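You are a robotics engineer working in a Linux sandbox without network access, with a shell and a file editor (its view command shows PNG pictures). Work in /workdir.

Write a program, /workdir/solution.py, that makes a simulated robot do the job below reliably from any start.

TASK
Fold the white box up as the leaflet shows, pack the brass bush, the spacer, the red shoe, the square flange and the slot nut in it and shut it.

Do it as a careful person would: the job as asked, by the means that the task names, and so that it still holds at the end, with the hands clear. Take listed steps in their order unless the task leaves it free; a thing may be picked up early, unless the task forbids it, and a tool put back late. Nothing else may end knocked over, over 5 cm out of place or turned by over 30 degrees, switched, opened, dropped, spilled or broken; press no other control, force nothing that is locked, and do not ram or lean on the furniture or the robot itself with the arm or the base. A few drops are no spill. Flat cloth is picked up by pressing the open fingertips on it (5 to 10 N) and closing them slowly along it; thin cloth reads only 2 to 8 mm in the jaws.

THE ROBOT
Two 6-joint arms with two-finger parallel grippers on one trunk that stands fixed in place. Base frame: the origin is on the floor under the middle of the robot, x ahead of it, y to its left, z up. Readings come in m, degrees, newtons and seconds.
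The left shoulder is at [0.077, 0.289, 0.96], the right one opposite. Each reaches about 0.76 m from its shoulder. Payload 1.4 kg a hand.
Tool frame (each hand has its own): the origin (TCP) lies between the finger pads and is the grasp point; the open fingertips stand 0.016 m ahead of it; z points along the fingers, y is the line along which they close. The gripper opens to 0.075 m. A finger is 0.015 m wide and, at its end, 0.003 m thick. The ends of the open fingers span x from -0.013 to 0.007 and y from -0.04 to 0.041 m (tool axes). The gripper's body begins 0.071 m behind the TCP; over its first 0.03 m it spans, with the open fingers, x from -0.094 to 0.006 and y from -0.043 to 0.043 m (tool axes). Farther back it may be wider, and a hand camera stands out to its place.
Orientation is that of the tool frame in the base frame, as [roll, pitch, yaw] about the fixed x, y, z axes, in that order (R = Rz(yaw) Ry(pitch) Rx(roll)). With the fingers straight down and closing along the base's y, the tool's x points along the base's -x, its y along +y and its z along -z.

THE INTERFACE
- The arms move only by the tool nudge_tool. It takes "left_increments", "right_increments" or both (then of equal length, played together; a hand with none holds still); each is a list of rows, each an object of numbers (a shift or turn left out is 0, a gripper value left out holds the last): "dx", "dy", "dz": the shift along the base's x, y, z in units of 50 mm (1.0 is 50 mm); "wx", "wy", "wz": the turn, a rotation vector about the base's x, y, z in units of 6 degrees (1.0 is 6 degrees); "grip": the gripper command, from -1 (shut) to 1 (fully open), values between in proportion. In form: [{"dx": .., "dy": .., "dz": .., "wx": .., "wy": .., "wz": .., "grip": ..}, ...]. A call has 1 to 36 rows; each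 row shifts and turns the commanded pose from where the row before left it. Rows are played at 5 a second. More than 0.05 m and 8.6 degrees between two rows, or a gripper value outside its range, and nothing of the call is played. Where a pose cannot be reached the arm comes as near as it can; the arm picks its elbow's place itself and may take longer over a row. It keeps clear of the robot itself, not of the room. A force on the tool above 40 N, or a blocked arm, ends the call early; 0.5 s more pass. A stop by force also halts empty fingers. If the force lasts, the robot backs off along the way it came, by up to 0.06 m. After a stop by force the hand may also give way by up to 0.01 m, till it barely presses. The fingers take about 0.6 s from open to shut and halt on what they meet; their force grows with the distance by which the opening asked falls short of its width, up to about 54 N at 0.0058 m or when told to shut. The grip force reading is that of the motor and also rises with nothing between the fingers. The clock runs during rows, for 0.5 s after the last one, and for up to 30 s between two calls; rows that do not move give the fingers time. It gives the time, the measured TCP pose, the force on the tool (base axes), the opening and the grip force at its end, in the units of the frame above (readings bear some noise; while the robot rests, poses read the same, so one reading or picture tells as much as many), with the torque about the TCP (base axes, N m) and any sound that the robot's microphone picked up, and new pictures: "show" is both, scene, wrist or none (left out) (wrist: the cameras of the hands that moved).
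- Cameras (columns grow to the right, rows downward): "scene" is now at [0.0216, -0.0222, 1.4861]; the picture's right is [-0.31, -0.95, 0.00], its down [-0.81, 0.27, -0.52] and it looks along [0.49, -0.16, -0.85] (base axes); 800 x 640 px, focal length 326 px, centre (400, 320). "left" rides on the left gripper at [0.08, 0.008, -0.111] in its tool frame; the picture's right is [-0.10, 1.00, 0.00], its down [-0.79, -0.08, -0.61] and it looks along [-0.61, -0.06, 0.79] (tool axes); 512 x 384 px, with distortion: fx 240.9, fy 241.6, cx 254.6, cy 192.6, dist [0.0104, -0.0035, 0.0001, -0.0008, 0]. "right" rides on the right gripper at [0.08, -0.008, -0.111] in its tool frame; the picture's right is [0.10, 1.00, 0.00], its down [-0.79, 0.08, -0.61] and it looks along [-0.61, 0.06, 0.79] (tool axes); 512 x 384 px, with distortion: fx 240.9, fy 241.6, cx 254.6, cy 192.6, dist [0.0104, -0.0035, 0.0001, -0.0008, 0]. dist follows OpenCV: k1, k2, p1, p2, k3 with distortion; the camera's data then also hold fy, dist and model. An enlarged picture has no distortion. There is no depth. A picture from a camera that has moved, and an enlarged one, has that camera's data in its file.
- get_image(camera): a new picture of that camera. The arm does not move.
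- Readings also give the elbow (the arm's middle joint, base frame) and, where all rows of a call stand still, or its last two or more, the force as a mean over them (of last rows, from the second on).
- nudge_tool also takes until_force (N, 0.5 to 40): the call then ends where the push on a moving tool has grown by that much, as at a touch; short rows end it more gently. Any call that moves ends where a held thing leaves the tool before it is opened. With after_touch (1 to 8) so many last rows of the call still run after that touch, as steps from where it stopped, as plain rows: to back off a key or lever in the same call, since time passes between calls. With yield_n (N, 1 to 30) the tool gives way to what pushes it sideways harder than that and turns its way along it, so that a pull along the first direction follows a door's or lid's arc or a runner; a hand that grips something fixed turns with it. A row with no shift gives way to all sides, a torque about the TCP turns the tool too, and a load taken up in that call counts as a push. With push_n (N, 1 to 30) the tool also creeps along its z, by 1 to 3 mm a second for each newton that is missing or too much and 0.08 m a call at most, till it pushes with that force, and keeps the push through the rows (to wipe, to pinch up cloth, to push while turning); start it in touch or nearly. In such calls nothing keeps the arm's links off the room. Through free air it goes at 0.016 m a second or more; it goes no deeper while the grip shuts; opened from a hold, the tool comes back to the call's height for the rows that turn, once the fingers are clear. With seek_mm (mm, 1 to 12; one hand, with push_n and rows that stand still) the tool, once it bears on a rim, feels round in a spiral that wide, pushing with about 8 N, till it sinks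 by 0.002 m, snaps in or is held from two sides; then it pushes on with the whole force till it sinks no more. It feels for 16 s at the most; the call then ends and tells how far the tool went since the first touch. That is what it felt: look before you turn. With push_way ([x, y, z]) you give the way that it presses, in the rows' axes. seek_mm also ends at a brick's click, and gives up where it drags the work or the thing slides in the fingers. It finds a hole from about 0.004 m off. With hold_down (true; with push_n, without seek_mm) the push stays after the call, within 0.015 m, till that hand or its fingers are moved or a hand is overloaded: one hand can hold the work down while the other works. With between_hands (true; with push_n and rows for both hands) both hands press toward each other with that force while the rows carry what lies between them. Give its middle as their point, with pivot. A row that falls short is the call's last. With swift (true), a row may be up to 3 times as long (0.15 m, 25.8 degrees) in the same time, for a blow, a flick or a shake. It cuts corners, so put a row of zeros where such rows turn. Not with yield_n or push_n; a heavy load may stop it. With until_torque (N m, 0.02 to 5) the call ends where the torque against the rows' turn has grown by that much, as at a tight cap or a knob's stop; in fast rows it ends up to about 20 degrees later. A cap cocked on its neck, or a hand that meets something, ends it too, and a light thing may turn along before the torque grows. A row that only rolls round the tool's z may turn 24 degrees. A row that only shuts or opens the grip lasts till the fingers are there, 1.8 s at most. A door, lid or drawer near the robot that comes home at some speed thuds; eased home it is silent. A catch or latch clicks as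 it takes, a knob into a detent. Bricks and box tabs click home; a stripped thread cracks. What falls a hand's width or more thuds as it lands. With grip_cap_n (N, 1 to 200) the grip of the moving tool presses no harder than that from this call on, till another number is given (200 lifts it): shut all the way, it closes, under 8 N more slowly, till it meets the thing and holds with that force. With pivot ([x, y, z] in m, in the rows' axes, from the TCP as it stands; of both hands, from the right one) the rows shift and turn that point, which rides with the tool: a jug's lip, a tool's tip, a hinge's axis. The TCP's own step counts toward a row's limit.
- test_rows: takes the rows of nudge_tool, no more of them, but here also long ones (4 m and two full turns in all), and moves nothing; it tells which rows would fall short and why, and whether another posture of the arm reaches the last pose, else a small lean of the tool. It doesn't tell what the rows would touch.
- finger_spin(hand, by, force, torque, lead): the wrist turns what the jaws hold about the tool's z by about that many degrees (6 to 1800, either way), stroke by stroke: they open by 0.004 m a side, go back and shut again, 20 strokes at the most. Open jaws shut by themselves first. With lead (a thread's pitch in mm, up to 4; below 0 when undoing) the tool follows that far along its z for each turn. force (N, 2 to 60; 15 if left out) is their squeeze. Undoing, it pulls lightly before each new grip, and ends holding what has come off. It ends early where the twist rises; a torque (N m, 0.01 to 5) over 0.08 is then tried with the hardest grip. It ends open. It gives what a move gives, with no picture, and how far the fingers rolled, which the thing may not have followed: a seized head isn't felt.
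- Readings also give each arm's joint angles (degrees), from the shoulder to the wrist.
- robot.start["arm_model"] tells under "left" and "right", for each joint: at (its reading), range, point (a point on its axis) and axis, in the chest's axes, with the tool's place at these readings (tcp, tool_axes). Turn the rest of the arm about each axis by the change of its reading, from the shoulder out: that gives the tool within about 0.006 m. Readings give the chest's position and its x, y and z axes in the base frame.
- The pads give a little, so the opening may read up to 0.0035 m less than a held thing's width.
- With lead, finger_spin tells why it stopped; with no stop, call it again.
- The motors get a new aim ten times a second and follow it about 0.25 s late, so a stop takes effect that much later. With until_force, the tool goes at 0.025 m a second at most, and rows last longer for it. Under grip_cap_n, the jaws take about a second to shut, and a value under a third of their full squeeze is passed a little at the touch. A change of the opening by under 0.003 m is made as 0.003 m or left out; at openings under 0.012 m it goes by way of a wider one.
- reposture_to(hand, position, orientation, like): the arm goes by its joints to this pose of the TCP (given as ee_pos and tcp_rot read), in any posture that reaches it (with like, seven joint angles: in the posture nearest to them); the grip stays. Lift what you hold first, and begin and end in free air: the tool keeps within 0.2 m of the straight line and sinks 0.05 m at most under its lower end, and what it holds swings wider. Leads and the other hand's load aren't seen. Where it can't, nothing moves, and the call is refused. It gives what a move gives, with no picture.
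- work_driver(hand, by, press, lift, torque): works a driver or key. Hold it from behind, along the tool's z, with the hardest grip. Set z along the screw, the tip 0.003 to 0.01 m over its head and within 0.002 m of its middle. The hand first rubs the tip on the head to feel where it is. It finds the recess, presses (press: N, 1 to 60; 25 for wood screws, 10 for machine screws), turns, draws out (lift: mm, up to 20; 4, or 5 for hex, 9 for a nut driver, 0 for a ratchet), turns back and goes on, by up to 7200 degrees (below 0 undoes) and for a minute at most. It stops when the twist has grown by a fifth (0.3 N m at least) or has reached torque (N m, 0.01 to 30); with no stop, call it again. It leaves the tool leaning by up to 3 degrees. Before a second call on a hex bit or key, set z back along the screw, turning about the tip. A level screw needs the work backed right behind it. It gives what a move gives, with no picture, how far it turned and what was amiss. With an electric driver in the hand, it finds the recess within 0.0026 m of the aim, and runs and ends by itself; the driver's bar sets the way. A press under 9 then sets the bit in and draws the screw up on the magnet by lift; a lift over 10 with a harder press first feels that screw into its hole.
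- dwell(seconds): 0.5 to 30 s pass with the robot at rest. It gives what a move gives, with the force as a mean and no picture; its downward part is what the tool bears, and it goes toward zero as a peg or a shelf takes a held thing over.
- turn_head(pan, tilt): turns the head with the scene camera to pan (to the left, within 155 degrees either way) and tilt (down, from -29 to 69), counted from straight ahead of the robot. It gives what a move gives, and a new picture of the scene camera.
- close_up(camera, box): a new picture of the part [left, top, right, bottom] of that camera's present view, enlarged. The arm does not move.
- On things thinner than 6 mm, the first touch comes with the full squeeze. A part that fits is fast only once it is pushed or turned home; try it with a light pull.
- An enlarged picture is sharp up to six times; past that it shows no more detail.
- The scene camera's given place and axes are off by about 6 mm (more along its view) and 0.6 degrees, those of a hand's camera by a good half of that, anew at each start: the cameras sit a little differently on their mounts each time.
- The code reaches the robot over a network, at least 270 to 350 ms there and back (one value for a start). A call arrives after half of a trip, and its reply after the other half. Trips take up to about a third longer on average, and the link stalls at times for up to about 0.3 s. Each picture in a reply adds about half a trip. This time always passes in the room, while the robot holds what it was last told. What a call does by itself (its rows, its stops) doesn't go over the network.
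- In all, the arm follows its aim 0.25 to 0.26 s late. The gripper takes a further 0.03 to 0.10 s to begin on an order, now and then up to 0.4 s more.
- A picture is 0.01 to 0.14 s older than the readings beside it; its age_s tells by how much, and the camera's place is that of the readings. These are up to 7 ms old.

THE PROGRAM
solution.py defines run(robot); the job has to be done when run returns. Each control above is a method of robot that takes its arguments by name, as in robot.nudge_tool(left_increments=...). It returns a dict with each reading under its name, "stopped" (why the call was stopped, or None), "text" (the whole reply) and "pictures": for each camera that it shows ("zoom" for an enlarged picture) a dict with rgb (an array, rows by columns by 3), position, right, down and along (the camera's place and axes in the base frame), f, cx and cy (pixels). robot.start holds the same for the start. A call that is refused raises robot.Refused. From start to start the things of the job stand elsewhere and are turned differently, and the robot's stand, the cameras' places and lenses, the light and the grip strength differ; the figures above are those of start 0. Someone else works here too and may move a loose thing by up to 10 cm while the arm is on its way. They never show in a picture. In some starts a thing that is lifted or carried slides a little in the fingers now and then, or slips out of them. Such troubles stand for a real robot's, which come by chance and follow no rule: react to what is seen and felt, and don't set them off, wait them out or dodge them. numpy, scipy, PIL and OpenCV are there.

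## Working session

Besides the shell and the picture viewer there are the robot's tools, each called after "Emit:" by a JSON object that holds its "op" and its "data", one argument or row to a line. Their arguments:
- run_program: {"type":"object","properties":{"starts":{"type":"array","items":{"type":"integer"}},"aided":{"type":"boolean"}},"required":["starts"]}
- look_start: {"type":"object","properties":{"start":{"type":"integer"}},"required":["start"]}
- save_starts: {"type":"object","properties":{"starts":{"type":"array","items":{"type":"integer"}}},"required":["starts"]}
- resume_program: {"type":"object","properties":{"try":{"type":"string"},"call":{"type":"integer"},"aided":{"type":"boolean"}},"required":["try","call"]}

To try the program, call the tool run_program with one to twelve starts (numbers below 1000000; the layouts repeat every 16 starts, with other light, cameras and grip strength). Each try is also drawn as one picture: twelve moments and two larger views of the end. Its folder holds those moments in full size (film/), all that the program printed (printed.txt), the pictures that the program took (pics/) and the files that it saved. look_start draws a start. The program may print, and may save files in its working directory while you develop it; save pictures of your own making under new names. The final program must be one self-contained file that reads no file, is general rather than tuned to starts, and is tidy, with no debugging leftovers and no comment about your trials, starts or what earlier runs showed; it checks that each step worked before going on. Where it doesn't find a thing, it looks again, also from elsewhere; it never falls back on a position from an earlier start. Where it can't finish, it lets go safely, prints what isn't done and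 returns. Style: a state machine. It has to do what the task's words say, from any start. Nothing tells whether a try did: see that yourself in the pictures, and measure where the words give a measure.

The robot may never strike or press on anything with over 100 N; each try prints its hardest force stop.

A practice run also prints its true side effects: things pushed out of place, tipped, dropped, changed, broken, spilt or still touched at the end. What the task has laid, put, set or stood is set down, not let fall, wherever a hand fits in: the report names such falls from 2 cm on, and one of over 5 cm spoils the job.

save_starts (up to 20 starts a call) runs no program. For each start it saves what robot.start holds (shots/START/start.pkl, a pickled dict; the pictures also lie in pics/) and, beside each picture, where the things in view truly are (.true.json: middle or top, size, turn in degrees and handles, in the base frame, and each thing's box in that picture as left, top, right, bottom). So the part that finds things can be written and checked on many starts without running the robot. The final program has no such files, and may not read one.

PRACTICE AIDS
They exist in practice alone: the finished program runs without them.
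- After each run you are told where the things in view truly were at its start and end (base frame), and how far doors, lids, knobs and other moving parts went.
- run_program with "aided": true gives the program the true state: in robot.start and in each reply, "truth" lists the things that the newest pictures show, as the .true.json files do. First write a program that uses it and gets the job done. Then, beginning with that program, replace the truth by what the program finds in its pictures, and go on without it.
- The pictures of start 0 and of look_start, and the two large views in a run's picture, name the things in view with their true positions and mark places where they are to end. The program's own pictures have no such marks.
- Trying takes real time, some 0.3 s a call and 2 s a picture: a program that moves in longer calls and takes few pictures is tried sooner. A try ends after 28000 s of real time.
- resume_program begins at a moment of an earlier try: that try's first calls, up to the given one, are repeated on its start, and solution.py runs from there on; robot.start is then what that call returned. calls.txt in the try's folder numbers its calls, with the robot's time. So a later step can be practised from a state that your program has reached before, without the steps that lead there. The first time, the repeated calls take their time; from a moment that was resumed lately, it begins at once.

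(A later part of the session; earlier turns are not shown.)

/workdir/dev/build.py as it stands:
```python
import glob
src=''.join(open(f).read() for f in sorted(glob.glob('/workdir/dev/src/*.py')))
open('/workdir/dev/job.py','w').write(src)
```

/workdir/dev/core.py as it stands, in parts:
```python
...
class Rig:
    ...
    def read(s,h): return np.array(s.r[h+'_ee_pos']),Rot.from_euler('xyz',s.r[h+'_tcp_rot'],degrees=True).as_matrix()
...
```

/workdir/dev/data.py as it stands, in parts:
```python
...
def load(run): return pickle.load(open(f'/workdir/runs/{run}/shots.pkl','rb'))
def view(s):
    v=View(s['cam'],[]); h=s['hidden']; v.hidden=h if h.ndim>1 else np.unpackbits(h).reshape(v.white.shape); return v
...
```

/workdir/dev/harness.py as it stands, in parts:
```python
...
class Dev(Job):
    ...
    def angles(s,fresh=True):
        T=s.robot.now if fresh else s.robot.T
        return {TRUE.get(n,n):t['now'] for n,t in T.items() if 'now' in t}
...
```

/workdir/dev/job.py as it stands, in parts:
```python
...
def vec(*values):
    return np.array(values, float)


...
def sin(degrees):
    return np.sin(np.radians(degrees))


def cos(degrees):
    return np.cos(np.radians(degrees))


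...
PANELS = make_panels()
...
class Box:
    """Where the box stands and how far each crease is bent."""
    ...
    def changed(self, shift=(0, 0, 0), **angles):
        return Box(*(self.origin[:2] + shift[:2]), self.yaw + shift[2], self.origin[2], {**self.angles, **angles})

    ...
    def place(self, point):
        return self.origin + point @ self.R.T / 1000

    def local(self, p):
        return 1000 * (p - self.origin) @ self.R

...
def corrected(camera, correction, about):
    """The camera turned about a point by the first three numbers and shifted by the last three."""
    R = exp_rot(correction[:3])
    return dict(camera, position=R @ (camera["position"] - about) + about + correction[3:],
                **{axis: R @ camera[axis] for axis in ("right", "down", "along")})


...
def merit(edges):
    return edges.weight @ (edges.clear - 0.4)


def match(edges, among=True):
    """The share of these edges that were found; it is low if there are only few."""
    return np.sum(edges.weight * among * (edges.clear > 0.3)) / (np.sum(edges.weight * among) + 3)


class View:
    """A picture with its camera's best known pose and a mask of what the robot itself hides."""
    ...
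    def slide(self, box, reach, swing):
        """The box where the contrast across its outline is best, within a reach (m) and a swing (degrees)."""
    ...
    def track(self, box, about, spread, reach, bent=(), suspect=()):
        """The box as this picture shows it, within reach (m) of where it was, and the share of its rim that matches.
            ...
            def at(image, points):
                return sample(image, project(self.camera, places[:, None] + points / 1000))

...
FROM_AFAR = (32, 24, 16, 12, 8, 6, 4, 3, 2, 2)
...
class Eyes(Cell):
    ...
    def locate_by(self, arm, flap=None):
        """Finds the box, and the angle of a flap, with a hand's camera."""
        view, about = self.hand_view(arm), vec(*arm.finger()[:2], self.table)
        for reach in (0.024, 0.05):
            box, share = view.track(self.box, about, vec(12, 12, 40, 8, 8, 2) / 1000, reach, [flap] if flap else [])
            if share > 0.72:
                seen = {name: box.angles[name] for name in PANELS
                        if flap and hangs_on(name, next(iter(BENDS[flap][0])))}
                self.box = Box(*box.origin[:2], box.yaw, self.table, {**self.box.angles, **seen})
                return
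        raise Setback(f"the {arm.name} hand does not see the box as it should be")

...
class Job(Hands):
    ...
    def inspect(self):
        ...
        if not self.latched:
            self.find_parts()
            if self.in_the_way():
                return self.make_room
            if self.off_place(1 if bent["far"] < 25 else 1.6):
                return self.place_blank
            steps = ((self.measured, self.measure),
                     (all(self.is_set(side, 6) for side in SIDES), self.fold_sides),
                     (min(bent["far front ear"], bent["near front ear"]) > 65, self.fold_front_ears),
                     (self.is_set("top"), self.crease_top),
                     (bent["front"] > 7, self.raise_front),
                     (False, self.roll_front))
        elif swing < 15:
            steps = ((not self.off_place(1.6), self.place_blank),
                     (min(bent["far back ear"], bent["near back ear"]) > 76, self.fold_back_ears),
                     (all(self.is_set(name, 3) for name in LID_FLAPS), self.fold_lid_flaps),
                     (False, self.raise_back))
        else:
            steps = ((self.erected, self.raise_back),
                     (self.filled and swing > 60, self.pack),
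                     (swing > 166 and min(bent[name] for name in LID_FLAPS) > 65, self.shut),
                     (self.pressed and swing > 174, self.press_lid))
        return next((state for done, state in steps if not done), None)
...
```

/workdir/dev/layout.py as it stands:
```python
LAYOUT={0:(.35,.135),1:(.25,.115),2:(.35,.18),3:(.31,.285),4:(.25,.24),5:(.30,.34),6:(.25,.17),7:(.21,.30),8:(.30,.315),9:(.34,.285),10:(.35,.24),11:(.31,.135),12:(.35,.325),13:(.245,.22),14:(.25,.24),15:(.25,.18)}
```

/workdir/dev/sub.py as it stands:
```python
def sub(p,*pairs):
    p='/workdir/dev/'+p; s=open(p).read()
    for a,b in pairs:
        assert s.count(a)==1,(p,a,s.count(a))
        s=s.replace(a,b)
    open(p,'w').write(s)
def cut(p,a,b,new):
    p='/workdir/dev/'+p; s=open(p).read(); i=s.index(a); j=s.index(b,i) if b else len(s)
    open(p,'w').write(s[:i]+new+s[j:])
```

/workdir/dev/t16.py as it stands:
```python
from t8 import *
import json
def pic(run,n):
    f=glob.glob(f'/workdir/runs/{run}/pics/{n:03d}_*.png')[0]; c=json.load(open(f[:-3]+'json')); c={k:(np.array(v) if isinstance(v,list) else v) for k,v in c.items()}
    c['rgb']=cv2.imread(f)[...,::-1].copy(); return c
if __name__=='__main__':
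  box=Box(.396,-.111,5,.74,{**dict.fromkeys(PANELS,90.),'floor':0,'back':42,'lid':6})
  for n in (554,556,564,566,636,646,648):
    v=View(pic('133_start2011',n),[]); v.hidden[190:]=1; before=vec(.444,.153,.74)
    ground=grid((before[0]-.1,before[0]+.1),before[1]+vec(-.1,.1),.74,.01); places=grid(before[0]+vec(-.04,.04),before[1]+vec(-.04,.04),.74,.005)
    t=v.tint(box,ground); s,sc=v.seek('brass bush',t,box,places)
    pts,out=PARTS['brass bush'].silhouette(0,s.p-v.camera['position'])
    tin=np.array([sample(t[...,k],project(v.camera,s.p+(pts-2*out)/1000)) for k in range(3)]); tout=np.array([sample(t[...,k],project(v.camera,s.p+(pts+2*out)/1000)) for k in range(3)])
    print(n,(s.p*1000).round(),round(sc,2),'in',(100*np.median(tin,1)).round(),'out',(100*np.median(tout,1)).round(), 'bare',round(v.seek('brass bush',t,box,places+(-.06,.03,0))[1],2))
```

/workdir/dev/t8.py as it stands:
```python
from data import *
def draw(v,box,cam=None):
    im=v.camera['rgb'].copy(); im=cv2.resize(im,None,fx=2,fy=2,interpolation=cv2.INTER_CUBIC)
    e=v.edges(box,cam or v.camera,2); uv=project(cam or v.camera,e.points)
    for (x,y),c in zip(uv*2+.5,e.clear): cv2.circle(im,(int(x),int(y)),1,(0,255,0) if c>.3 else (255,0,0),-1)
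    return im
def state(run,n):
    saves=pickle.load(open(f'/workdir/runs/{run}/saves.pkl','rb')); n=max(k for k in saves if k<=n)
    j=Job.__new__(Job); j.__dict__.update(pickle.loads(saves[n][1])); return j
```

```bash
cd /workdir/dev; cat data.py | head -40; cat > t18.py <<'E'
from t16 import *
run='134_start2021'
ang={**dict.fromkeys(PANELS,0.),'near':86.6,'far':87,'near front ear':82,'far front ear':82,'near back ear':-39,'far back ear':-39,'front':19.5,'top':71.7,'inner':.8}
box=Box(.421,-.104,2,.74,ang)
v=View(pic(run,420),[])
fit=v.fit(v.slide(box,.03,8),box.origin,vec(12,12,40,12,12,20)/1000,5,reaches=FROM_AFAR[2:]); print(match(fit.edges),fit.box.origin,fit.box.yaw,{k:round(a) for k,a in fit.box.angles.items()})
box=fit.box; ims=[cv2.resize(draw(v,box,corrected(v.camera,fit.correction,box.origin)),(1024,768))]
for n in (366,399,424):
    c=pic(run,n); v=View(c,[]); v.hidden[190:]=1
    about=box.origin
    best=None
    for k in range(12):
        st=np.random.randn(6)*np.repeat([.03,.01],3)*(k>0)
        f=v.fit(box,c['position'],np.repeat([.08,.02],3),2,st,FROM_AFAR)
        if best is None or merit(f.edges)>merit(best.edges): best=f
    print(n,match(best.edges),best.correction.round(3))
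    ims.append(draw(v,best.box,corrected(c,best.correction,c['position'])))
cv2.imwrite('../tmp/a.png',np.vstack([np.hstack(ims[:2]),np.hstack(ims[2:])])[...,::-1])
E
python3 t18.py
```

```text
import sys,pickle,glob,os,time
sys.path.insert(0,'/workdir/dev')
import harness
from harness import *
def load(run): return pickle.load(open(f'/workdir/runs/{run}/shots.pkl','rb'))
def view(s):
    v=View(s['cam'],[]); h=s['hidden']; v.hidden=h if h.ndim>1 else np.unpackbits(h).reshape(v.white.shape); return v
class Fake: pass
def truth(s):
    d=Dev.__new__(Dev); d.robot=Fake(); d.robot.T=s['T']; d.robot.now={k:s['T'][k] for k in s['now']}
    b=d.true_box(); b.fresh=set(d.angles()); return b
def sheet(ims,cols,w,name='l'):
    ims=[cv2.resize(i,(w,int(w*.78)),interpolation=cv2.INTER_AREA) for i in ims]
    while len(ims)%cols: ims.append(ims[0]*0)
    cv2.imwrite(f'/workdir/tmp/{name}.png',np.vstack([np.hstack(ims[i:i+cols]) for i in range(0,len(ims),cols)])[...,::-1])
0.9617186558874189 [ 0.4 -0.1  0.7] -0.666666666666667 {'floor': 0, 'front': 23, 'top': 71, 'inner': -3, 'back': -1, 'lid': 1, 'tuck': 4, 'far': 86, 'far front ear': 80, 'far back ear': -38, 'far wing': 2, 'near': 86, 'near front ear': 83, 'near back ear': -39, 'near wing': -1}
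366 0.658749245392069 [ 0. -0.  0.  0. -0. -0.]
399 0.6774310514912313 [ 0. -0.  0.  0. -0. -0.]
424 0.6996549697360326 [ 0.  -0.   0.1  0.  -0.   0. ]
```

View /workdir/tmp/a.png

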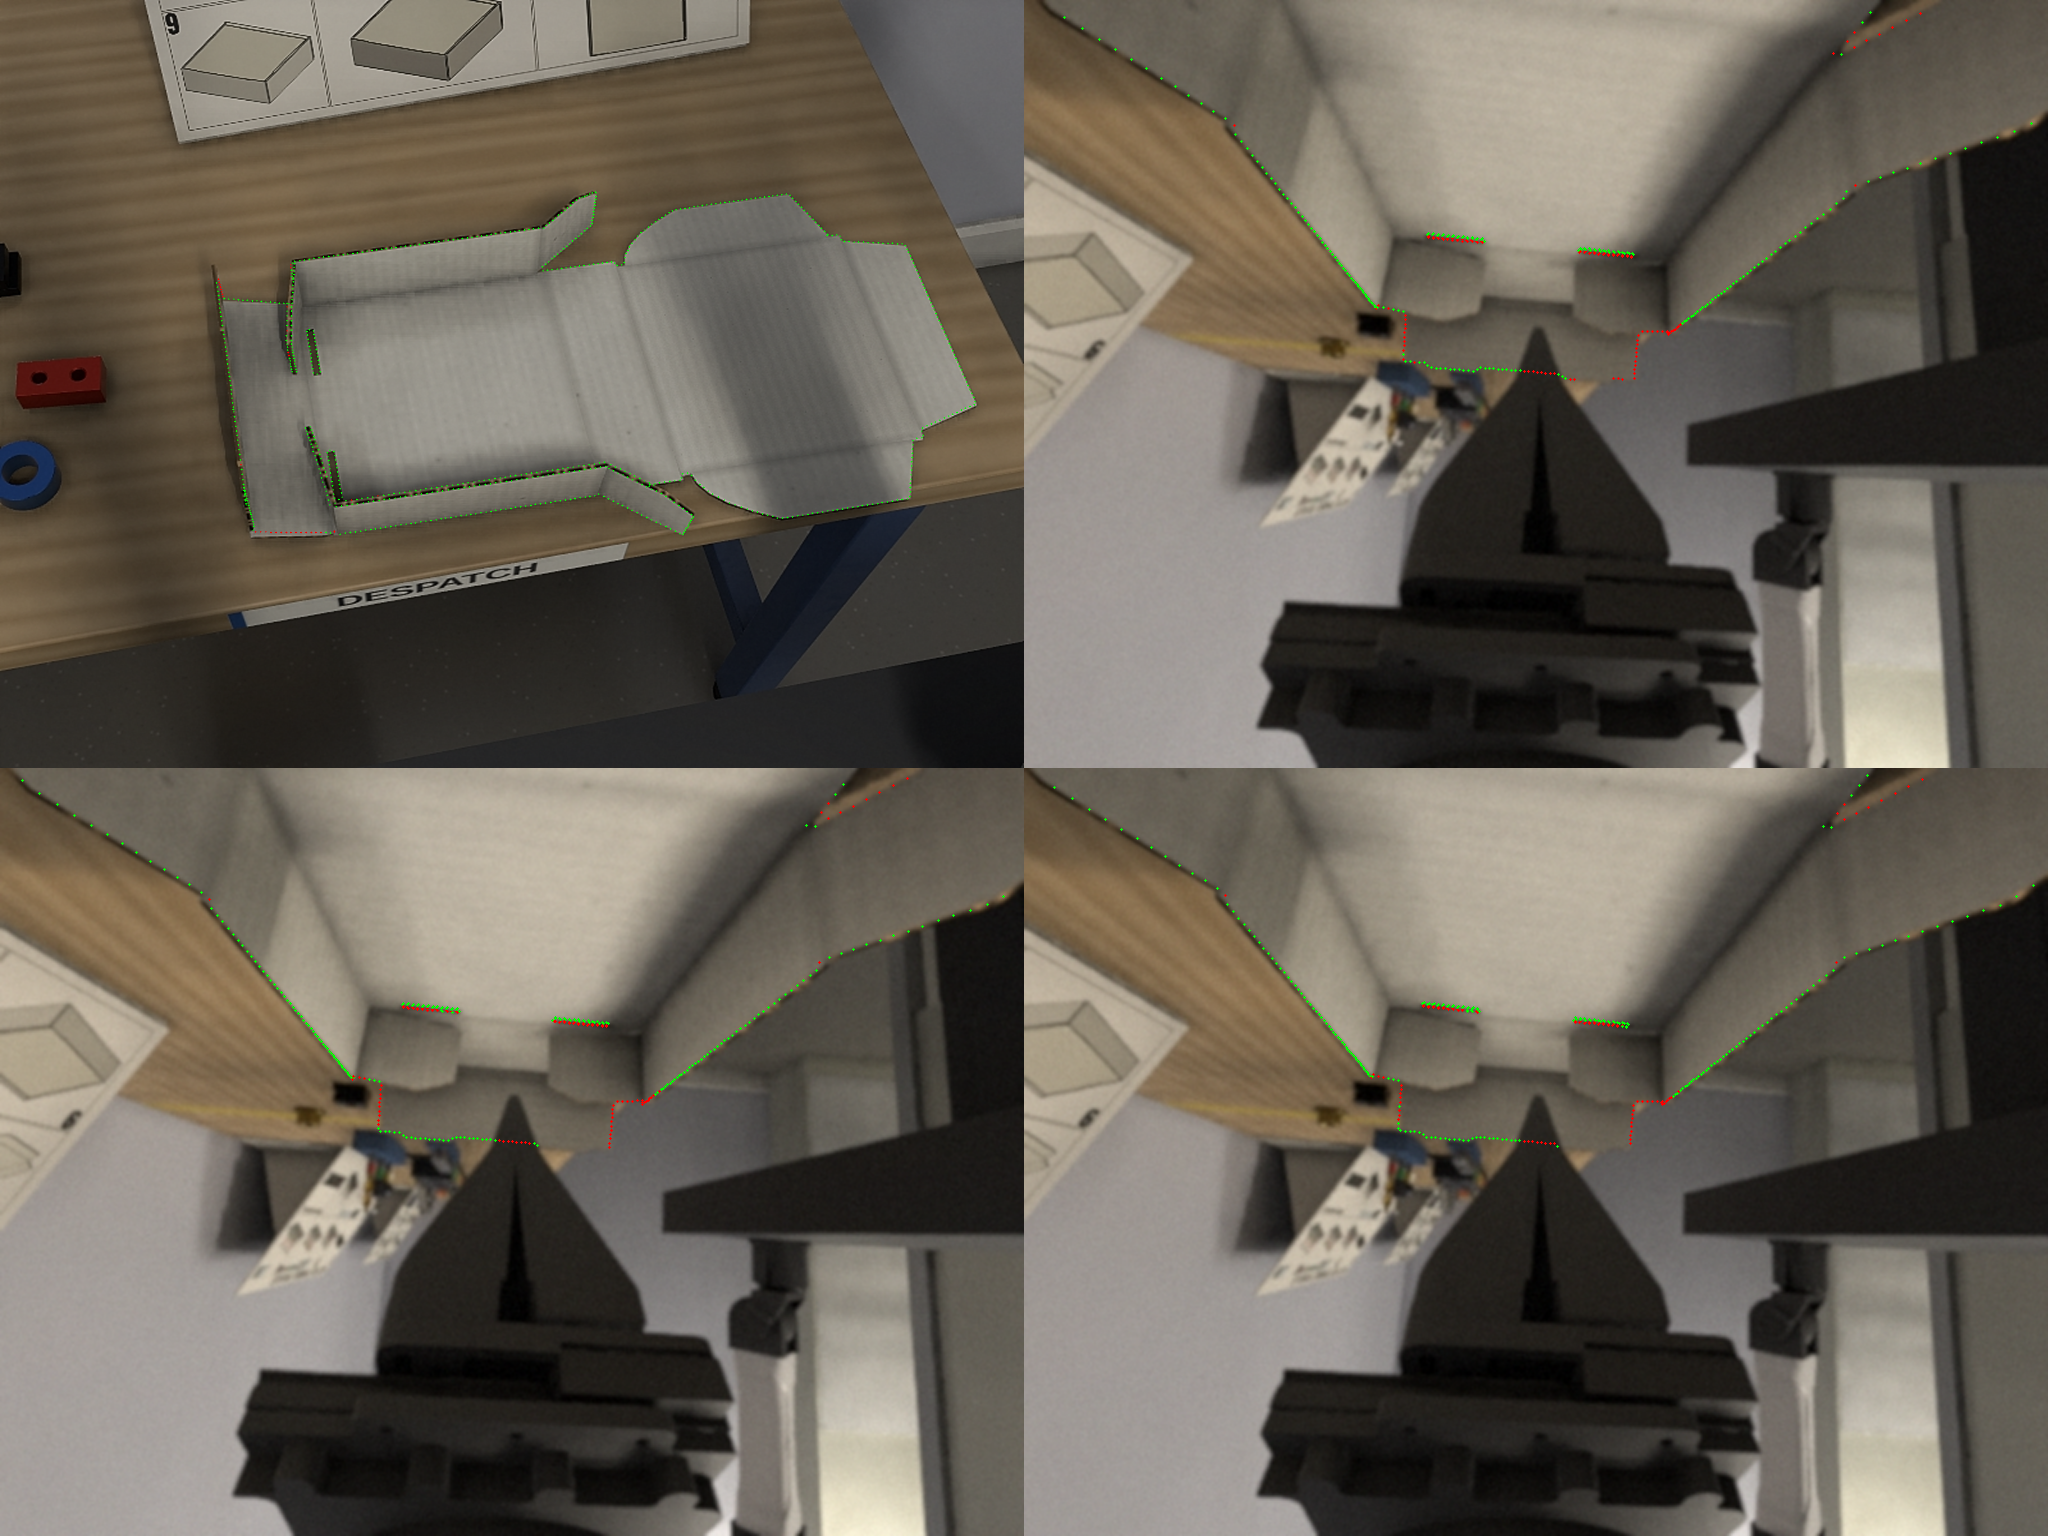

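```bash
cd /workdir/dev; ls -d ../runs/12[0-7]_* | wc -l; ls ../runs/12[0-7]_*/shots.pkl | wc -l; sed -n 1,140p harness.py
```

```text
23
19
"""Development harness: checkpoints, truth log, optional truth in place of vision."""
import sys,pickle,os,traceback,time
sys.path.insert(0,'/workdir/dev')
exec(open('/workdir/dev/build.py').read())
import job
from job import *
np.set_printoptions(precision=1,suppress=True,linewidth=200)
TRUE={'front wall':'front','wall top':'top','inner wall':'inner','back wall':'back','lid':'lid','left side':'far','right side':'near','left front ear':'far front ear','right front ear':'near front ear','left back ear':'far back ear','right back ear':'near back ear','left lid wing':'far wing','right lid wing':'near wing','lid flap':'tuck'}
SHORT={'far front ear':'fF','near front ear':'nF','far back ear':'fB','near back ear':'nB','far wing':'fW','near wing':'nW'}
KNOWN={'time_s','stopped','text','pictures','truth','heard','chest position','chest axes','head pan, tilt'}
class Tap:
    def __init__(s,robot,n=0): s.r=robot; s.n=n; s.start=robot.start; s.Refused=robot.Refused; s.T={}; s.last=robot.start; s.shots=[]; s.calls=[]; s.sounds=''; s.note(robot.start)
    def note(s,r):
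        s.now={x['name'].replace('white box ',''):x for x in r.get('truth') or []}; s.T.update(s.now)
    def __getattr__(s,k):
        def f(**a):
            r=getattr(s.r,k)(**a); s.n+=1; s.note(r); s.sounds+=str(r.get('heard') or '')+(' STOP:'+r['stopped'][11:70] if r.get('stopped') else '')
            if 'left_ee_pos' in r: s.last=r
            odd=[x for x in r if x not in KNOWN and not x.startswith(('left_','right_')) and 'allow' not in x and 'stops so' not in x and r[x]] 
            if odd: s.sounds+=' KEYS:'+str({x:str(r[x])[:200] for x in odd})
            s.calls.append((k,a,r['text']))
            return r
        return f
LOG=None
LAYOUT={}
exec(open('/workdir/dev/layout.py').read())
def log(*a): print(*a,file=LOG,flush=True)
class Dev(Job):
    truthful=True; table=.74; lost=.15
    def angles(s,fresh=True):
        T=s.robot.now if fresh else s.robot.T
        return {TRUE.get(n,n):t['now'] for n,t in T.items() if 'now' in t}
    def true_box(s):
        T=s.robot.T; b=T['white box']; yaw=wrap(b['yaw']-180); now=s.robot.now
        P=[(PANELS[TRUE[n]].hinge[:2]*([1,1]),np.array(now[n]['pivot'][:2])) for n in('front wall','back wall','left side','right side') if n in now]
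        if len(P)>1:
            a=np.array([p for p,_ in P]); c=np.array([p for _,p in P])*1000; a0=a-a.mean(0); c0=c-c.mean(0)
            y=np.degrees(np.arctan2((a0[:,0]*c0[:,1]-a0[:,1]*c0[:,0]).sum(),(a0*c0).sum())); yaw=yaw+np.clip(y-yaw,-.5,.5)*.7
        return Box(*b['centre'][:2],yaw,.74,{**dict.fromkeys(PANELS,0.),**s.angles(False)})
    def brief(s):
        T=s.robot.now; o=''
        if 'white box' in T and s.box: b=T['white box']; d=s.box.local(np.array(b['centre'])).round().astype(int); y=wrap(b['yaw']-180-s.box.yaw); o=(f"box{d} {y:.0f}" if abs(d).max()>1 or abs(y)>1 else '')+(f" tilt{b['tilt']}" if b['tilt'] else '')
        A=s.angles(); old=s.__dict__.setdefault('seen',{})
        o+=' '+' '.join(f'{SHORT.get(n,n)}={v:.0f}' for n,v in A.items() if abs(v-old.get(n,0))>.7)
        old.update({n:v for n,v in A.items() if abs(v-old.get(n,0))>.7})
        return o
    def play(s,commands,**k):
        f=sys._getframe(1)
        if f.f_code.co_name=='move': f=f.f_back
        name=f.f_code.co_name; n=s.fine.get(name,999)
        def show(arm):
            p=arm.pose(); J=arm.chain(arm.q)[3]; fl=J@(arm.FLEX*arm.torques()); p=Way(p.p-fl[:3],exp_rot(-fl[3:])@p.R); b=s.box or Box(0,0,0,.74); snd=s.robot.sounds; s.robot.sounds=''
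            tips=sorted([b.local(p.p+p.R@fingertip(p.R,y*arm.gap/2)/1000).round().astype(int) for y in((-1,1) if arm.gap>8 else (0,))],key=lambda t:t[2])
            log(s.robot.n,f'{name}:{f.f_lineno}',arm.name[0],*tips,f"g{arm.gap:.1f}"+(f"/{s.robot.last[arm.name+'_grip_force']:.0f}" if 0.5<arm.gap<74 else ''),'F',(arm.effort()@b.R).round().astype(int),f"ft{np.linalg.norm(s.robot.last[arm.name+'_ft_force']):.0f}",s.brief(),snd,f'APART {s.apart():.0f}'*int(s.apart()<20))
        for i in range(0,len(commands),n):
            try: super().play(commands[i:i+n],**k)
            finally:
                if not(name in('travel','rise') and s.quiet):
                    if s.film and s.box and name in s.film: s.peek()
                    [show(a) for a in commands[0] if f.f_code.co_name!='play']
            if any(np.linalg.norm(a.read[0]-a.command[0])>s.lost for a in commands[0]): raise RuntimeError('lost command')
    def anchor(s,arm):
        lag=lambda:np.r_[1000*(arm.read[0]-arm.command[0]),np.degrees(log_rot(arm.read[1]@arm.command[1].T))]
        a=lag(); t=s.robot.last['time_s']; super().anchor(arm); log(s.robot.n,'anchor',arm.name,a,lag(),round(s.robot.last['time_s']-t,1))
    def apart(s):
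        H=s.hulls(); axes=np.vstack([np.eye(3),s.left.pose().R.T,s.right.pose().R.T]).T
        return 1000*min(np.maximum((a@axes).min(0)-(b@axes).max(0),(b@axes).min(0)-(a@axes).max(0)).max() for a in H[:5] for b in H[9:14])
    def peek(s,r=.17):
        s.scene_view(s.box.place(vec(*s.focus)),r)
    def keep(s,kind,v):
        s.robot.shots.append(dict(n=s.robot.n,kind=kind,cam=v.camera,hidden=np.packbits(v.hidden),T=dict(s.robot.T),now=list(s.robot.now),box=s.box and (s.box.origin,s.box.yaw,dict(s.box.angles))))
    def diff(s,flap=None):
        A=s.angles(); B=dict(s.box.angles)
        if 'top' in A and 'inner' in A: A['top']+=A.pop('inner'); B['top']+=B['inner']
        return ' '.join(f'{SHORT.get(n,n)}~{B[n]:.0f}/{A[n]:.0f}' for n in A if abs(A[n]-B[n])>5 and (flap is None or n==flap))
    def scene_view(s,*a):
        v=super().scene_view(*a); s.keep('scene',v); return v
    def hand_view(s,arm):
        v=super().hand_view(arm); s.keep(arm.name,v); return v
    def locate(s,*a):
        try: super().locate(*a)
        finally: log(s.robot.n,'locate',s.box.origin[:2]*1000,round(s.box.yaw,1),SHARES,s.brief(),'|',s.diff()); SHARES.clear()
    def locate_by(s,arm,flap=None):
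        try: super().locate_by(arm,flap)
        finally: log(s.robot.n,'by',arm.name[0],s.box.origin[:2]*1000,round(s.box.yaw,1),SHARES,s.brief(),'|',s.diff(flap or '')); SHARES.clear()
    def true_part(s,name):
        t=s.robot.T.get(name); return Spot(vec(*t['centre'][:2],t['foot_top_z'][0]),t['yaw']) if t else Spot(vec(0,0,0),0)
    def find_parts(s):
        try: super().find_parts()
        finally:
            o=' '.join(f"{n.split()[-1]}{1000*(p.p-s.true_part(n).p)[:2]}" for n,p in s.parts.items() if np.linalg.norm(p.p-s.true_part(n).p)>.015)
            o+=''.join(f" TILT {n} {s.robot.T[n]['tilt']}" for n in PARTS if s.robot.T.get(n,{}).get('tilt'))
            if o or len(SCORES)>8: log(s.robot.n,'parts',SCORES,o)
            SCORES.clear()
    def find_part(s,name,arm,reach):
        try: p=super().find_part(name,arm,reach); log(s.robot.n,name,SCORES,1000*(p.p-s.parts[name].p),round(wrap(p.yaw-s.parts[name].yaw,90))); return p
        finally: SCORES.clear()
    def posture(s,arm,options,needs):
        o=super().posture(arm,options,needs); m=arm.margin(needs(o))
        if m<10: log('   posture',sys._getframe(1).f_code.co_name,[i for i,x in enumerate(options) if x is o],round(m))
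        return o
    def route(s,name,targets,fits):
        t=time.time(); r=super().route(name,targets,fits); log('route',name,r and (r[0].name,r[1],r[2],round(r[3]),round(r[5])),round(time.time()-t,1)); return r
SHARES,SCORES=[],[]
def spy(name,store):
    f=getattr(View,name)
    def g(*a,**k): r=f(*a,**k); store.append(round(float(r[1]),2)); return r
    setattr(View,name,g)
spy('track',SHARES); spy('seek',SCORES)
def run(robot,resume=None,stop=None,film=(),focus=(0,30,20),truthful=True,quiet=True,goal=(.44,-.12,2),cls=None,edge=.35,fine={},probe=(),most=999,state=None,setbacks=2):
    global LOG
    LOG=open('log.txt','w'); saves={}; cls=cls or Dev; count=0; visits=Counter()
    if resume:
        saves=pickle.load(open(f'/workdir/runs/{resume[0]}/saves.pkl','rb')); saves={k:v for k,v in saves.items() if k<=resume[1]}
        name,blob=saves[resume[1]]; j=cls.__new__(cls); j.__dict__.update(pickle.loads(blob)); T=j.robot; j.robot=Tap(robot,resume[1]); j.robot.T={**T,**j.robot.T}
    else:
        j=cls(Tap(robot)); name='survey'
    [a.__dict__.setdefault('lessons',a.__dict__.get('views')) for a in j.arms]; j.__dict__.setdefault('table',.74); [a.__dict__.setdefault('vigour',1.) for a in j.arms]
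    name=state or name; j.__dict__.setdefault('clicks',0); [j.__dict__.setdefault(k,v) for k,v in dict(erected=False,filled=False,tries=Counter(),unsettled=set(),carried=None,pressed=False,latched=False,measured=False).items()]; [a.__dict__.setdefault('adrift',True) for a in j.arms]; j.fine=fine; j.probe=probe; j.film,j.focus,j.truthful,j.quiet=film,focus,truthful,quiet
    try:
        while name:
            saves[j.robot.n]=(name,pickle.dumps({**{k:v for k,v in j.__dict__.items() if not callable(v)},'robot':j.robot.T})); log('==',name,j.robot.n,j.robot.last.get('time_s')); count+=1
            if count>most: break
            visits[name]+=1
            if visits[name]>PATIENCE.get(name,8): name='give_up'
            if name==stop: break
            try: nxt=getattr(j,name)(); name=nxt and nxt.__name__
            except Setback as e:
                log('SETBACK',e); print('SETBACK',name,str(e)[:90]); setbacks-=1; name=setbacks>=0 and 'recover'
    except Exception: log(traceback.format_exc()); print('EXCEPTION')
    finally:
        if j.box: j.peek(); log('end',j.angles())
        pickle.dump(saves,open('saves.pkl','wb')); pickle.dump(j.robot.shots,open('shots.pkl','wb')); pickle.dump(j.robot.calls,open('calls.pkl','wb'))
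```

```bash
cd /workdir; for b in 131 133 134; do echo == $b; cat runs/${b}_*/printed.txt | sed 's/(.*//' | sort | uniq -c | sort -rn; done
```

```text
== 131
      8 fold_sides: the right arm cannot reach the box
      4 pack: what the jaws held has slipped out
      3 fold_lid_flaps: a move was stopped 
      3 crease_top: the left hand does not see the box as it should be
      2 fold_sides: the box has left its place
      2 crease_top: the inner wall has not come up
      1 place_blank: a move was stopped 
      1 pack: the spacer is not in the jaws
      1 pack: the spacer is no longer in its place
      1 make_room: what the jaws held has slipped out
      1 make_room: the square flange is no longer in its place
      1 fold_lid_flaps: the box has left its place
      1 Not done: folding the box up, packing the brass bush, packing the spacer, packing the red shoe, packing the square flange, packing the slot nut, shutting the box
== 133
     10 pack: the brass bush is no longer in its place
      2 crease_top: the inner wall has not come up
      1 pack: the red shoe is no longer in its place
      1 make_room: the spacer is no longer in its place
      1 make_room: the slot nut is no longer in its place
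      1 fold_sides: the box has left its place
      1 fold_lid_flaps: a move was stopped 
      1 crease_top: the top does not stay bent
      1 crease_top: the left hand does not see the box as it should be
== 134
      8 roll_front: the right hand does not see the box as it should be
      3 pack: what the jaws held has slipped out
      3 crease_top: the inner wall has not come up
      1 place_blank: a move was stopped 
      1 pack: the square flange is no longer in its place
      1 pack: the brass bush is not in the jaws
      1 pack: a move was stopped 
      1 make_room: the slot nut is no longer in its place
      1 fold_sides: the box has left its place
      1 fold_lid_flaps: the near wing does not stay bent
      1 fold_lid_flaps: the box has left its place
      1 fold_lid_flaps: a move was stopped 
      1 crease_top: the left hand does not see the box as it should be
      1 Not done: folding the box up, packing the brass bush, packing the spacer, packing the red shoe, packing the square flange, packing the slot nut, shutting the box
```

```bash
cd /workdir/dev; cat > t19.py <<'E'
from data import *
import re,collections
rows=collections.defaultdict(list); items=[]
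for f in sorted(glob.glob('/workdir/runs/12[0-7]_*/shots.pkl')):
    run=f.split('/')[-2]; state=None; at={}
    for l in open(f.replace('shots.pkl','log.txt')):
        if l.startswith('=='): state=l.split()[1]
        m=re.match(r'(\d+) by (\w) .*?\] \S+ \[(.*?)\]',l)
        if m:
            sh=[float(x) for x in m[3].split(',')]; rows[state,m[2]].append(max(sh)); at[int(m[1])]=(state,m[2],sh)
    for s in load(run):
        if s['n'] in at and s['kind']!='scene': items.append((run,s,at[s['n']]))
for k,v in rows.items(): print(k,len(v),[round(float(x),2) for x in np.percentile(v,[0,10,50])],sorted(v)[:5])
pickle.dump([(r,{k:s[k] for k in s},a) for r,s,a in items[::3]],open('/workdir/tmp/by.pkl','wb')); print(len(items))
E
python3 t19.py
```

```text
('place_blank', 'l') 27 [0.74, 0.9, 0.98] [0.74, 0.78, 0.83, 0.95, 0.95]
('fold_sides', 'r') 215 [0.86, 0.92, 0.98] [0.86, 0.86, 0.87, 0.89, 0.89]
('fold_sides', 'l') 16 [0.79, 0.94, 0.98] [0.79, 0.94, 0.95, 0.96, 0.96]
('fold_front_ears', 'r') 15 [0.83, 0.91, 0.93] [0.83, 0.91, 0.92, 0.92, 0.93]
('fold_front_ears', 'l') 29 [0.73, 0.77, 0.83] [0.73, 0.74, 0.76, 0.77, 0.77]
('crease_inner', 'r') 12 [0.84, 0.92, 0.94] [0.84, 0.92, 0.92, 0.92, 0.93]
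('crease_inner', 'l') 28 [0.88, 0.9, 0.93] [0.88, 0.89, 0.89, 0.9, 0.9]
('roll_front', 'r') 20 [0.8, 0.81, 0.93] [0.8, 0.8, 0.81, 0.84, 0.85]
('roll_front', 'l') 20 [0.84, 0.88, 0.92] [0.84, 0.88, 0.88, 0.88, 0.89]
('fold_back_ears', 'l') 14 [0.83, 0.83, 0.89] [0.83, 0.83, 0.84, 0.84, 0.85]
('fold_back_ears', 'r') 24 [0.75, 0.79, 0.84] [0.75, 0.75, 0.78, 0.8, 0.81]
('fold_lid_flaps', 'r') 180 [0.8, 0.91, 0.95] [0.8, 0.82, 0.83, 0.88, 0.89]
('shut', 'l') 11 [0.83, 0.84, 0.92] [0.83, 0.84, 0.85, 0.85, 0.86]
('shut', 'r') 8 [0.87, 0.88, 0.92] [0.87, 0.88, 0.9, 0.92, 0.92]
('raise_front', 'r') 6 [0.9, 0.91, 0.92] [0.9, 0.91, 0.91, 0.92, 0.94]
('raise_front', 'l') 6 [0.91, 0.92, 0.93] [0.91, 0.93, 0.93, 0.93, 0.94]
('crease_top', 'r') 15 [0.9, 0.91, 0.95] [0.9, 0.91, 0.92, 0.93, 0.93]
('crease_top', 'l') 25 [0.57, 0.86, 0.94] [0.57, 0.78, 0.86, 0.87, 0.88]
('raise_back', 'l') 3 [0.9, 0.91, 0.95] [0.9, 0.95, 0.95]
('raise_back', 'r') 3 [0.86, 0.87, 0.91] [0.86, 0.91, 0.92]
677
```

```bash
cd /workdir/dev; cat > t20.py <<'E'
from data import *
from multiprocessing import Pool
items=pickle.load(open('/workdir/tmp/by.pkl','rb'))
def one(k):
    run,s,(state,arm,sh)=items[k]; rng=np.random.default_rng(k); v=view(s); o,yaw,ang=s['box']; box=Box(*o[:2],yaw,o[2],ang)
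    c=v.camera; about=c['position']+c['along']*.14; about=vec(*about[:2],o[2]); sp=vec(12,12,40,8,8,2)/1000
    good,g=v.track(box,about,sp,.024); out=[]
    for d in (.02,.04,.07,.1):
        a=rng.uniform(0,6.28); prior=good.changed((d*np.cos(a),d*np.sin(a),rng.normal(0,3)))
        for reach in (.024,.05):
            b,share=v.track(prior,about,sp,reach)
            err=np.linalg.norm(b.place(good.local(about))-about)*1000; mv=np.linalg.norm(b.place(prior.local(about))-about)*1000
            out.append((d,reach,share,err,mv,abs(b.yaw-prior.yaw),state+arm))
    return g,np.linalg.norm(good.place(box.local(about))-about)*1000,abs(good.yaw-box.yaw),out
if __name__=='__main__':
    with Pool(2) as p: R=p.map(one,range(len(items)))
    pickle.dump(R,open('/workdir/tmp/by_out.pkl','wb'))
    np.set_printoptions(precision=2)
    print('true share',np.percentile([r[0] for r in R],[0,2,10,50]),'moved',np.percentile([r[1] for r in R],[50,90,98,100]),'yaw',np.percentile([r[2] for r in R],[50,90,98,100]))
    W=[o for r in R for o in r[3] if o[3]>8]
    print(len(W),'wrong; share',np.percentile([o[2] for o in W],[50,90,97,99,100]))
    for lim in (.72,.65,.6,.55,.5):
        print(lim,sum(o[2]>lim for o in W),'near',sum(o[2]>lim and o[4]<12 and o[5]<3 for o in W))
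    for o in sorted(W,key=lambda o:-o[2])[:25]: print([round(float(x),2) for x in o[:6]],o[6])
E
OMP_NUM_THREADS=1 timeout 560 python3 t20.py
```

```text
true share [0.59 0.65 0.74 0.94] moved [ 2.08  6.81 15.9  22.21] yaw [0.14 0.48 1.29 3.28]
795 wrong; share [0.25 0.52 0.66 0.77 0.97]
0.72 12 near 1
0.65 26 near 1
0.6 33 near 1
0.55 59 near 2
0.5 90 near 2
[0.02, 0.05, 0.97, 13.0, 33.21, 0.22] fold_sidesr
[0.07, 0.05, 0.97, 14.43, 82.8, 1.59] fold_sidesr
[0.07, 0.02, 0.87, 42.18, 28.38, 0.65] fold_sidesl
[0.04, 0.02, 0.87, 43.66, 5.82, 0.23] fold_sidesl
[0.07, 0.02, 0.82, 44.92, 26.88, 3.15] fold_sidesl
[0.1, 0.05, 0.81, 25.39, 77.86, 2.16] fold_sidesl
[0.04, 0.02, 0.79, 59.7, 22.0, 1.31] roll_frontl
[0.07, 0.02, 0.78, 18.34, 51.6, 0.67] place_blankl
[0.04, 0.02, 0.77, 8.65, 34.68, 0.12] fold_back_earsl
[0.04, 0.05, 0.75, 9.46, 61.68, 4.55] fold_lid_flapsr
[0.07, 0.05, 0.74, 8.76, 73.01, 1.42] fold_sidesr
[0.1, 0.05, 0.73, 11.39, 95.18, 3.21] fold_sidesr
[0.04, 0.02, 0.72, 12.74, 40.93, 1.75] fold_sidesr
[0.04, 0.02, 0.71, 11.21, 27.91, 1.54] fold_sidesr
[0.04, 0.02, 0.71, 9.69, 30.99, 2.8] place_blankl
[0.07, 0.02, 0.71, 29.04, 43.77, 1.86] place_blankl
[0.04, 0.02, 0.7, 8.88, 41.92, 2.8] fold_sidesl
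[0.1, 0.05, 0.69, 16.9, 85.13, 2.8] crease_innerr
[0.1, 0.05, 0.69, 50.72, 63.0, 0.43] roll_frontl
[0.02, 0.05, 0.69, 15.36, 56.77, 8.58] fold_lid_flapsr
[0.04, 0.02, 0.68, 12.82, 34.77, 4.93] fold_sidesr
[0.07, 0.05, 0.68, 50.16, 48.5, 1.17] shutl
[0.02, 0.05, 0.67, 10.63, 29.68, 0.81] roll_frontr
[0.1, 0.05, 0.66, 53.85, 46.84, 1.24] fold_back_earsl
[0.1, 0.05, 0.66, 18.86, 92.74, 2.4] fold_sidesr
```

```bash
cd /workdir/dev; cat > t21.py <<'E'
import glob,re,collections,numpy as np
rows=collections.defaultdict(list)
for f in sorted(glob.glob('/workdir/runs/12[0-9]_*/log.txt')):
    state=prev=None
    for l in open(f):
        if l.startswith('=='): prev,state=state,l.split()[1]
        m=re.match(r'(\d+) locate .*?\] \S+ \[(.*?)\]',l)
        if m:
            sh=[float(x) for x in m[2].split(',')]; rows[state if state!='inspect' else 'after '+prev].append(max(sh))
for k,v in rows.items(): print(k,len(v),round(float(np.median(v)),2),sorted(v)[:6])
E
python3 t21.py; cd ..; for d in runs/134_*; do echo $d $(wc -l < $d/calls.txt) $(tr '\n' '|' < $d/printed.txt | cut -c1-330); done
```

```text
survey 16 0.99 [0.97, 0.98, 0.99, 0.99, 0.99, 0.99]
after survey 16 0.99 [0.97, 0.99, 0.99, 0.99, 0.99, 0.99]
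after make_room 46 0.99 [0.97, 0.97, 0.98, 0.98, 0.99, 0.99]
after place_blank 57 1.0 [0.93, 0.94, 0.95, 0.96, 0.96, 0.96]
after measure 15 1.0 [0.99, 0.99, 1.0, 1.0, 1.0, 1.0]
after fold_sides 15 0.99 [0.99, 0.99, 0.99, 0.99, 0.99, 0.99]
after fold_front_ears 15 0.99 [0.92, 0.98, 0.98, 0.98, 0.98, 0.99]
after crease_inner 12 0.98 [0.93, 0.97, 0.97, 0.97, 0.97, 0.98]
after roll_front 13 0.95 [0.89, 0.93, 0.93, 0.94, 0.94, 0.94]
after fold_back_ears 12 0.95 [0.9, 0.93, 0.94, 0.95, 0.95, 0.95]
after fold_lid_flaps 37 0.95 [0.92, 0.92, 0.93, 0.93, 0.93, 0.93]
after recover 37 0.97 [0.35, 0.39, 0.39, 0.41, 0.41, 0.44]
after pack 55 0.93 [0.91, 0.91, 0.92, 0.92, 0.92, 0.92]
shut 30 0.91 [0.87, 0.87, 0.88, 0.88, 0.88, 0.88]
after tuck_in 11 0.91 [0.85, 0.89, 0.9, 0.9, 0.91, 0.91]
after press_lid 11 0.92 [0.9, 0.9, 0.91, 0.92, 0.92, 0.92]
after raise_front 6 0.97 [0.96, 0.96, 0.97, 0.97, 0.97, 0.98]
after crease_top 4 0.97 [0.97, 0.97, 0.97, 0.98]
raise_back 3 0.97 [0.97, 0.97, 0.97]
after raise_back 3 0.94 [0.94, 0.94, 0.94]
runs/134_start2019 568 pack: what the jaws held has slipped out|
runs/134_start2020 659 crease_top: the inner wall has not come up|
runs/134_start2021 381 crease_top: the inner wall has not come up|roll_front: the right hand does not see the box as it should be|roll_front: the right hand does not see the box as it should be|roll_front: the right hand does not see the box as it should be|roll_front: the right hand does not see the box as it should be|roll_front: the right hand does
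runs/134_start2022 644 fold_lid_flaps: the near wing does not stay bent|
runs/134_start2024 527 pack: the square flange is no longer in its place|
runs/134_start2027 631 fold_sides: the box has left its place|pack: the brass bush is not in the jaws|
runs/134_start2029 635 make_room: the slot nut is no longer in its place|
runs/134_start2030 661 crease_top: the left hand does not see the box as it should be|fold_lid_flaps: a move was stopped (stopped in row 9 (right hand): the force on the tool passed its limit at 40 N (the readings are from after the stop); the commanded pose is now the measured one)|
runs/134_start2031 611
runs/134_start2032 607 pack: a move was stopped (stopped in row 6 (right hand): the force on the tool passed its limit at 40 N (the readings are from after the stop); the commanded pose is now the measured one)|
runs/134_start2033 644 pack: what the jaws held has slipped out|
runs/134_start2043 709 place_blank: a move was stopped (stopped in row 13 (right hand): the force on the tool passed its limit at 40 N (the readings are from after the stop); the commanded pose is now the measured one)|crease_top: the inner wall has not come up|fold_lid_flaps: the box has left its place|pack: what the jaws held has slipped out|
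```

```bash
cd /workdir/dev; python3 - <<'E'
exec(open('/workdir/dev/sub.py').read())
sub('src/d_eyes.py',
('''        """Finds the box, and the angle of a flap, with a hand's camera."""
''','''        """Finds the box, and the angle of a flap, with a hand's camera.

        Shaded card does not stand out against a grey room, so a poorer match will do to confirm the box's place.
        """
'''),
('''            if share > 0.72:
                seen =''','''            shift = np.linalg.norm(box.local(about) - self.box.local(about))
            confirms = not flap and shift < 12 and abs(box.yaw - self.box.yaw) < 3
            if share > (0.55 if confirms else 0.72):
                seen ='''))
E
python3 build.py; cp job.py ../solution.py; cp job.py sol_v5.py; diff sol_v4.py sol_v5.py; awk 'length>120' job.py
```

```text
986c986,989
<         """Finds the box, and the angle of a flap, with a hand's camera."""
---
>         """Finds the box, and the angle of a flap, with a hand's camera.
> 
>         Shaded card does not stand out against a grey room, so a poorer match will do to confirm the box's place.
>         """
990c993,995
<             if share > 0.72:
---
>             shift = np.linalg.norm(box.local(about) - self.box.local(about))
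>             confirms = not flap and shift < 12 and abs(box.yaw - self.box.yaw) < 3
>             if share > (0.55 if confirms else 0.72):
```

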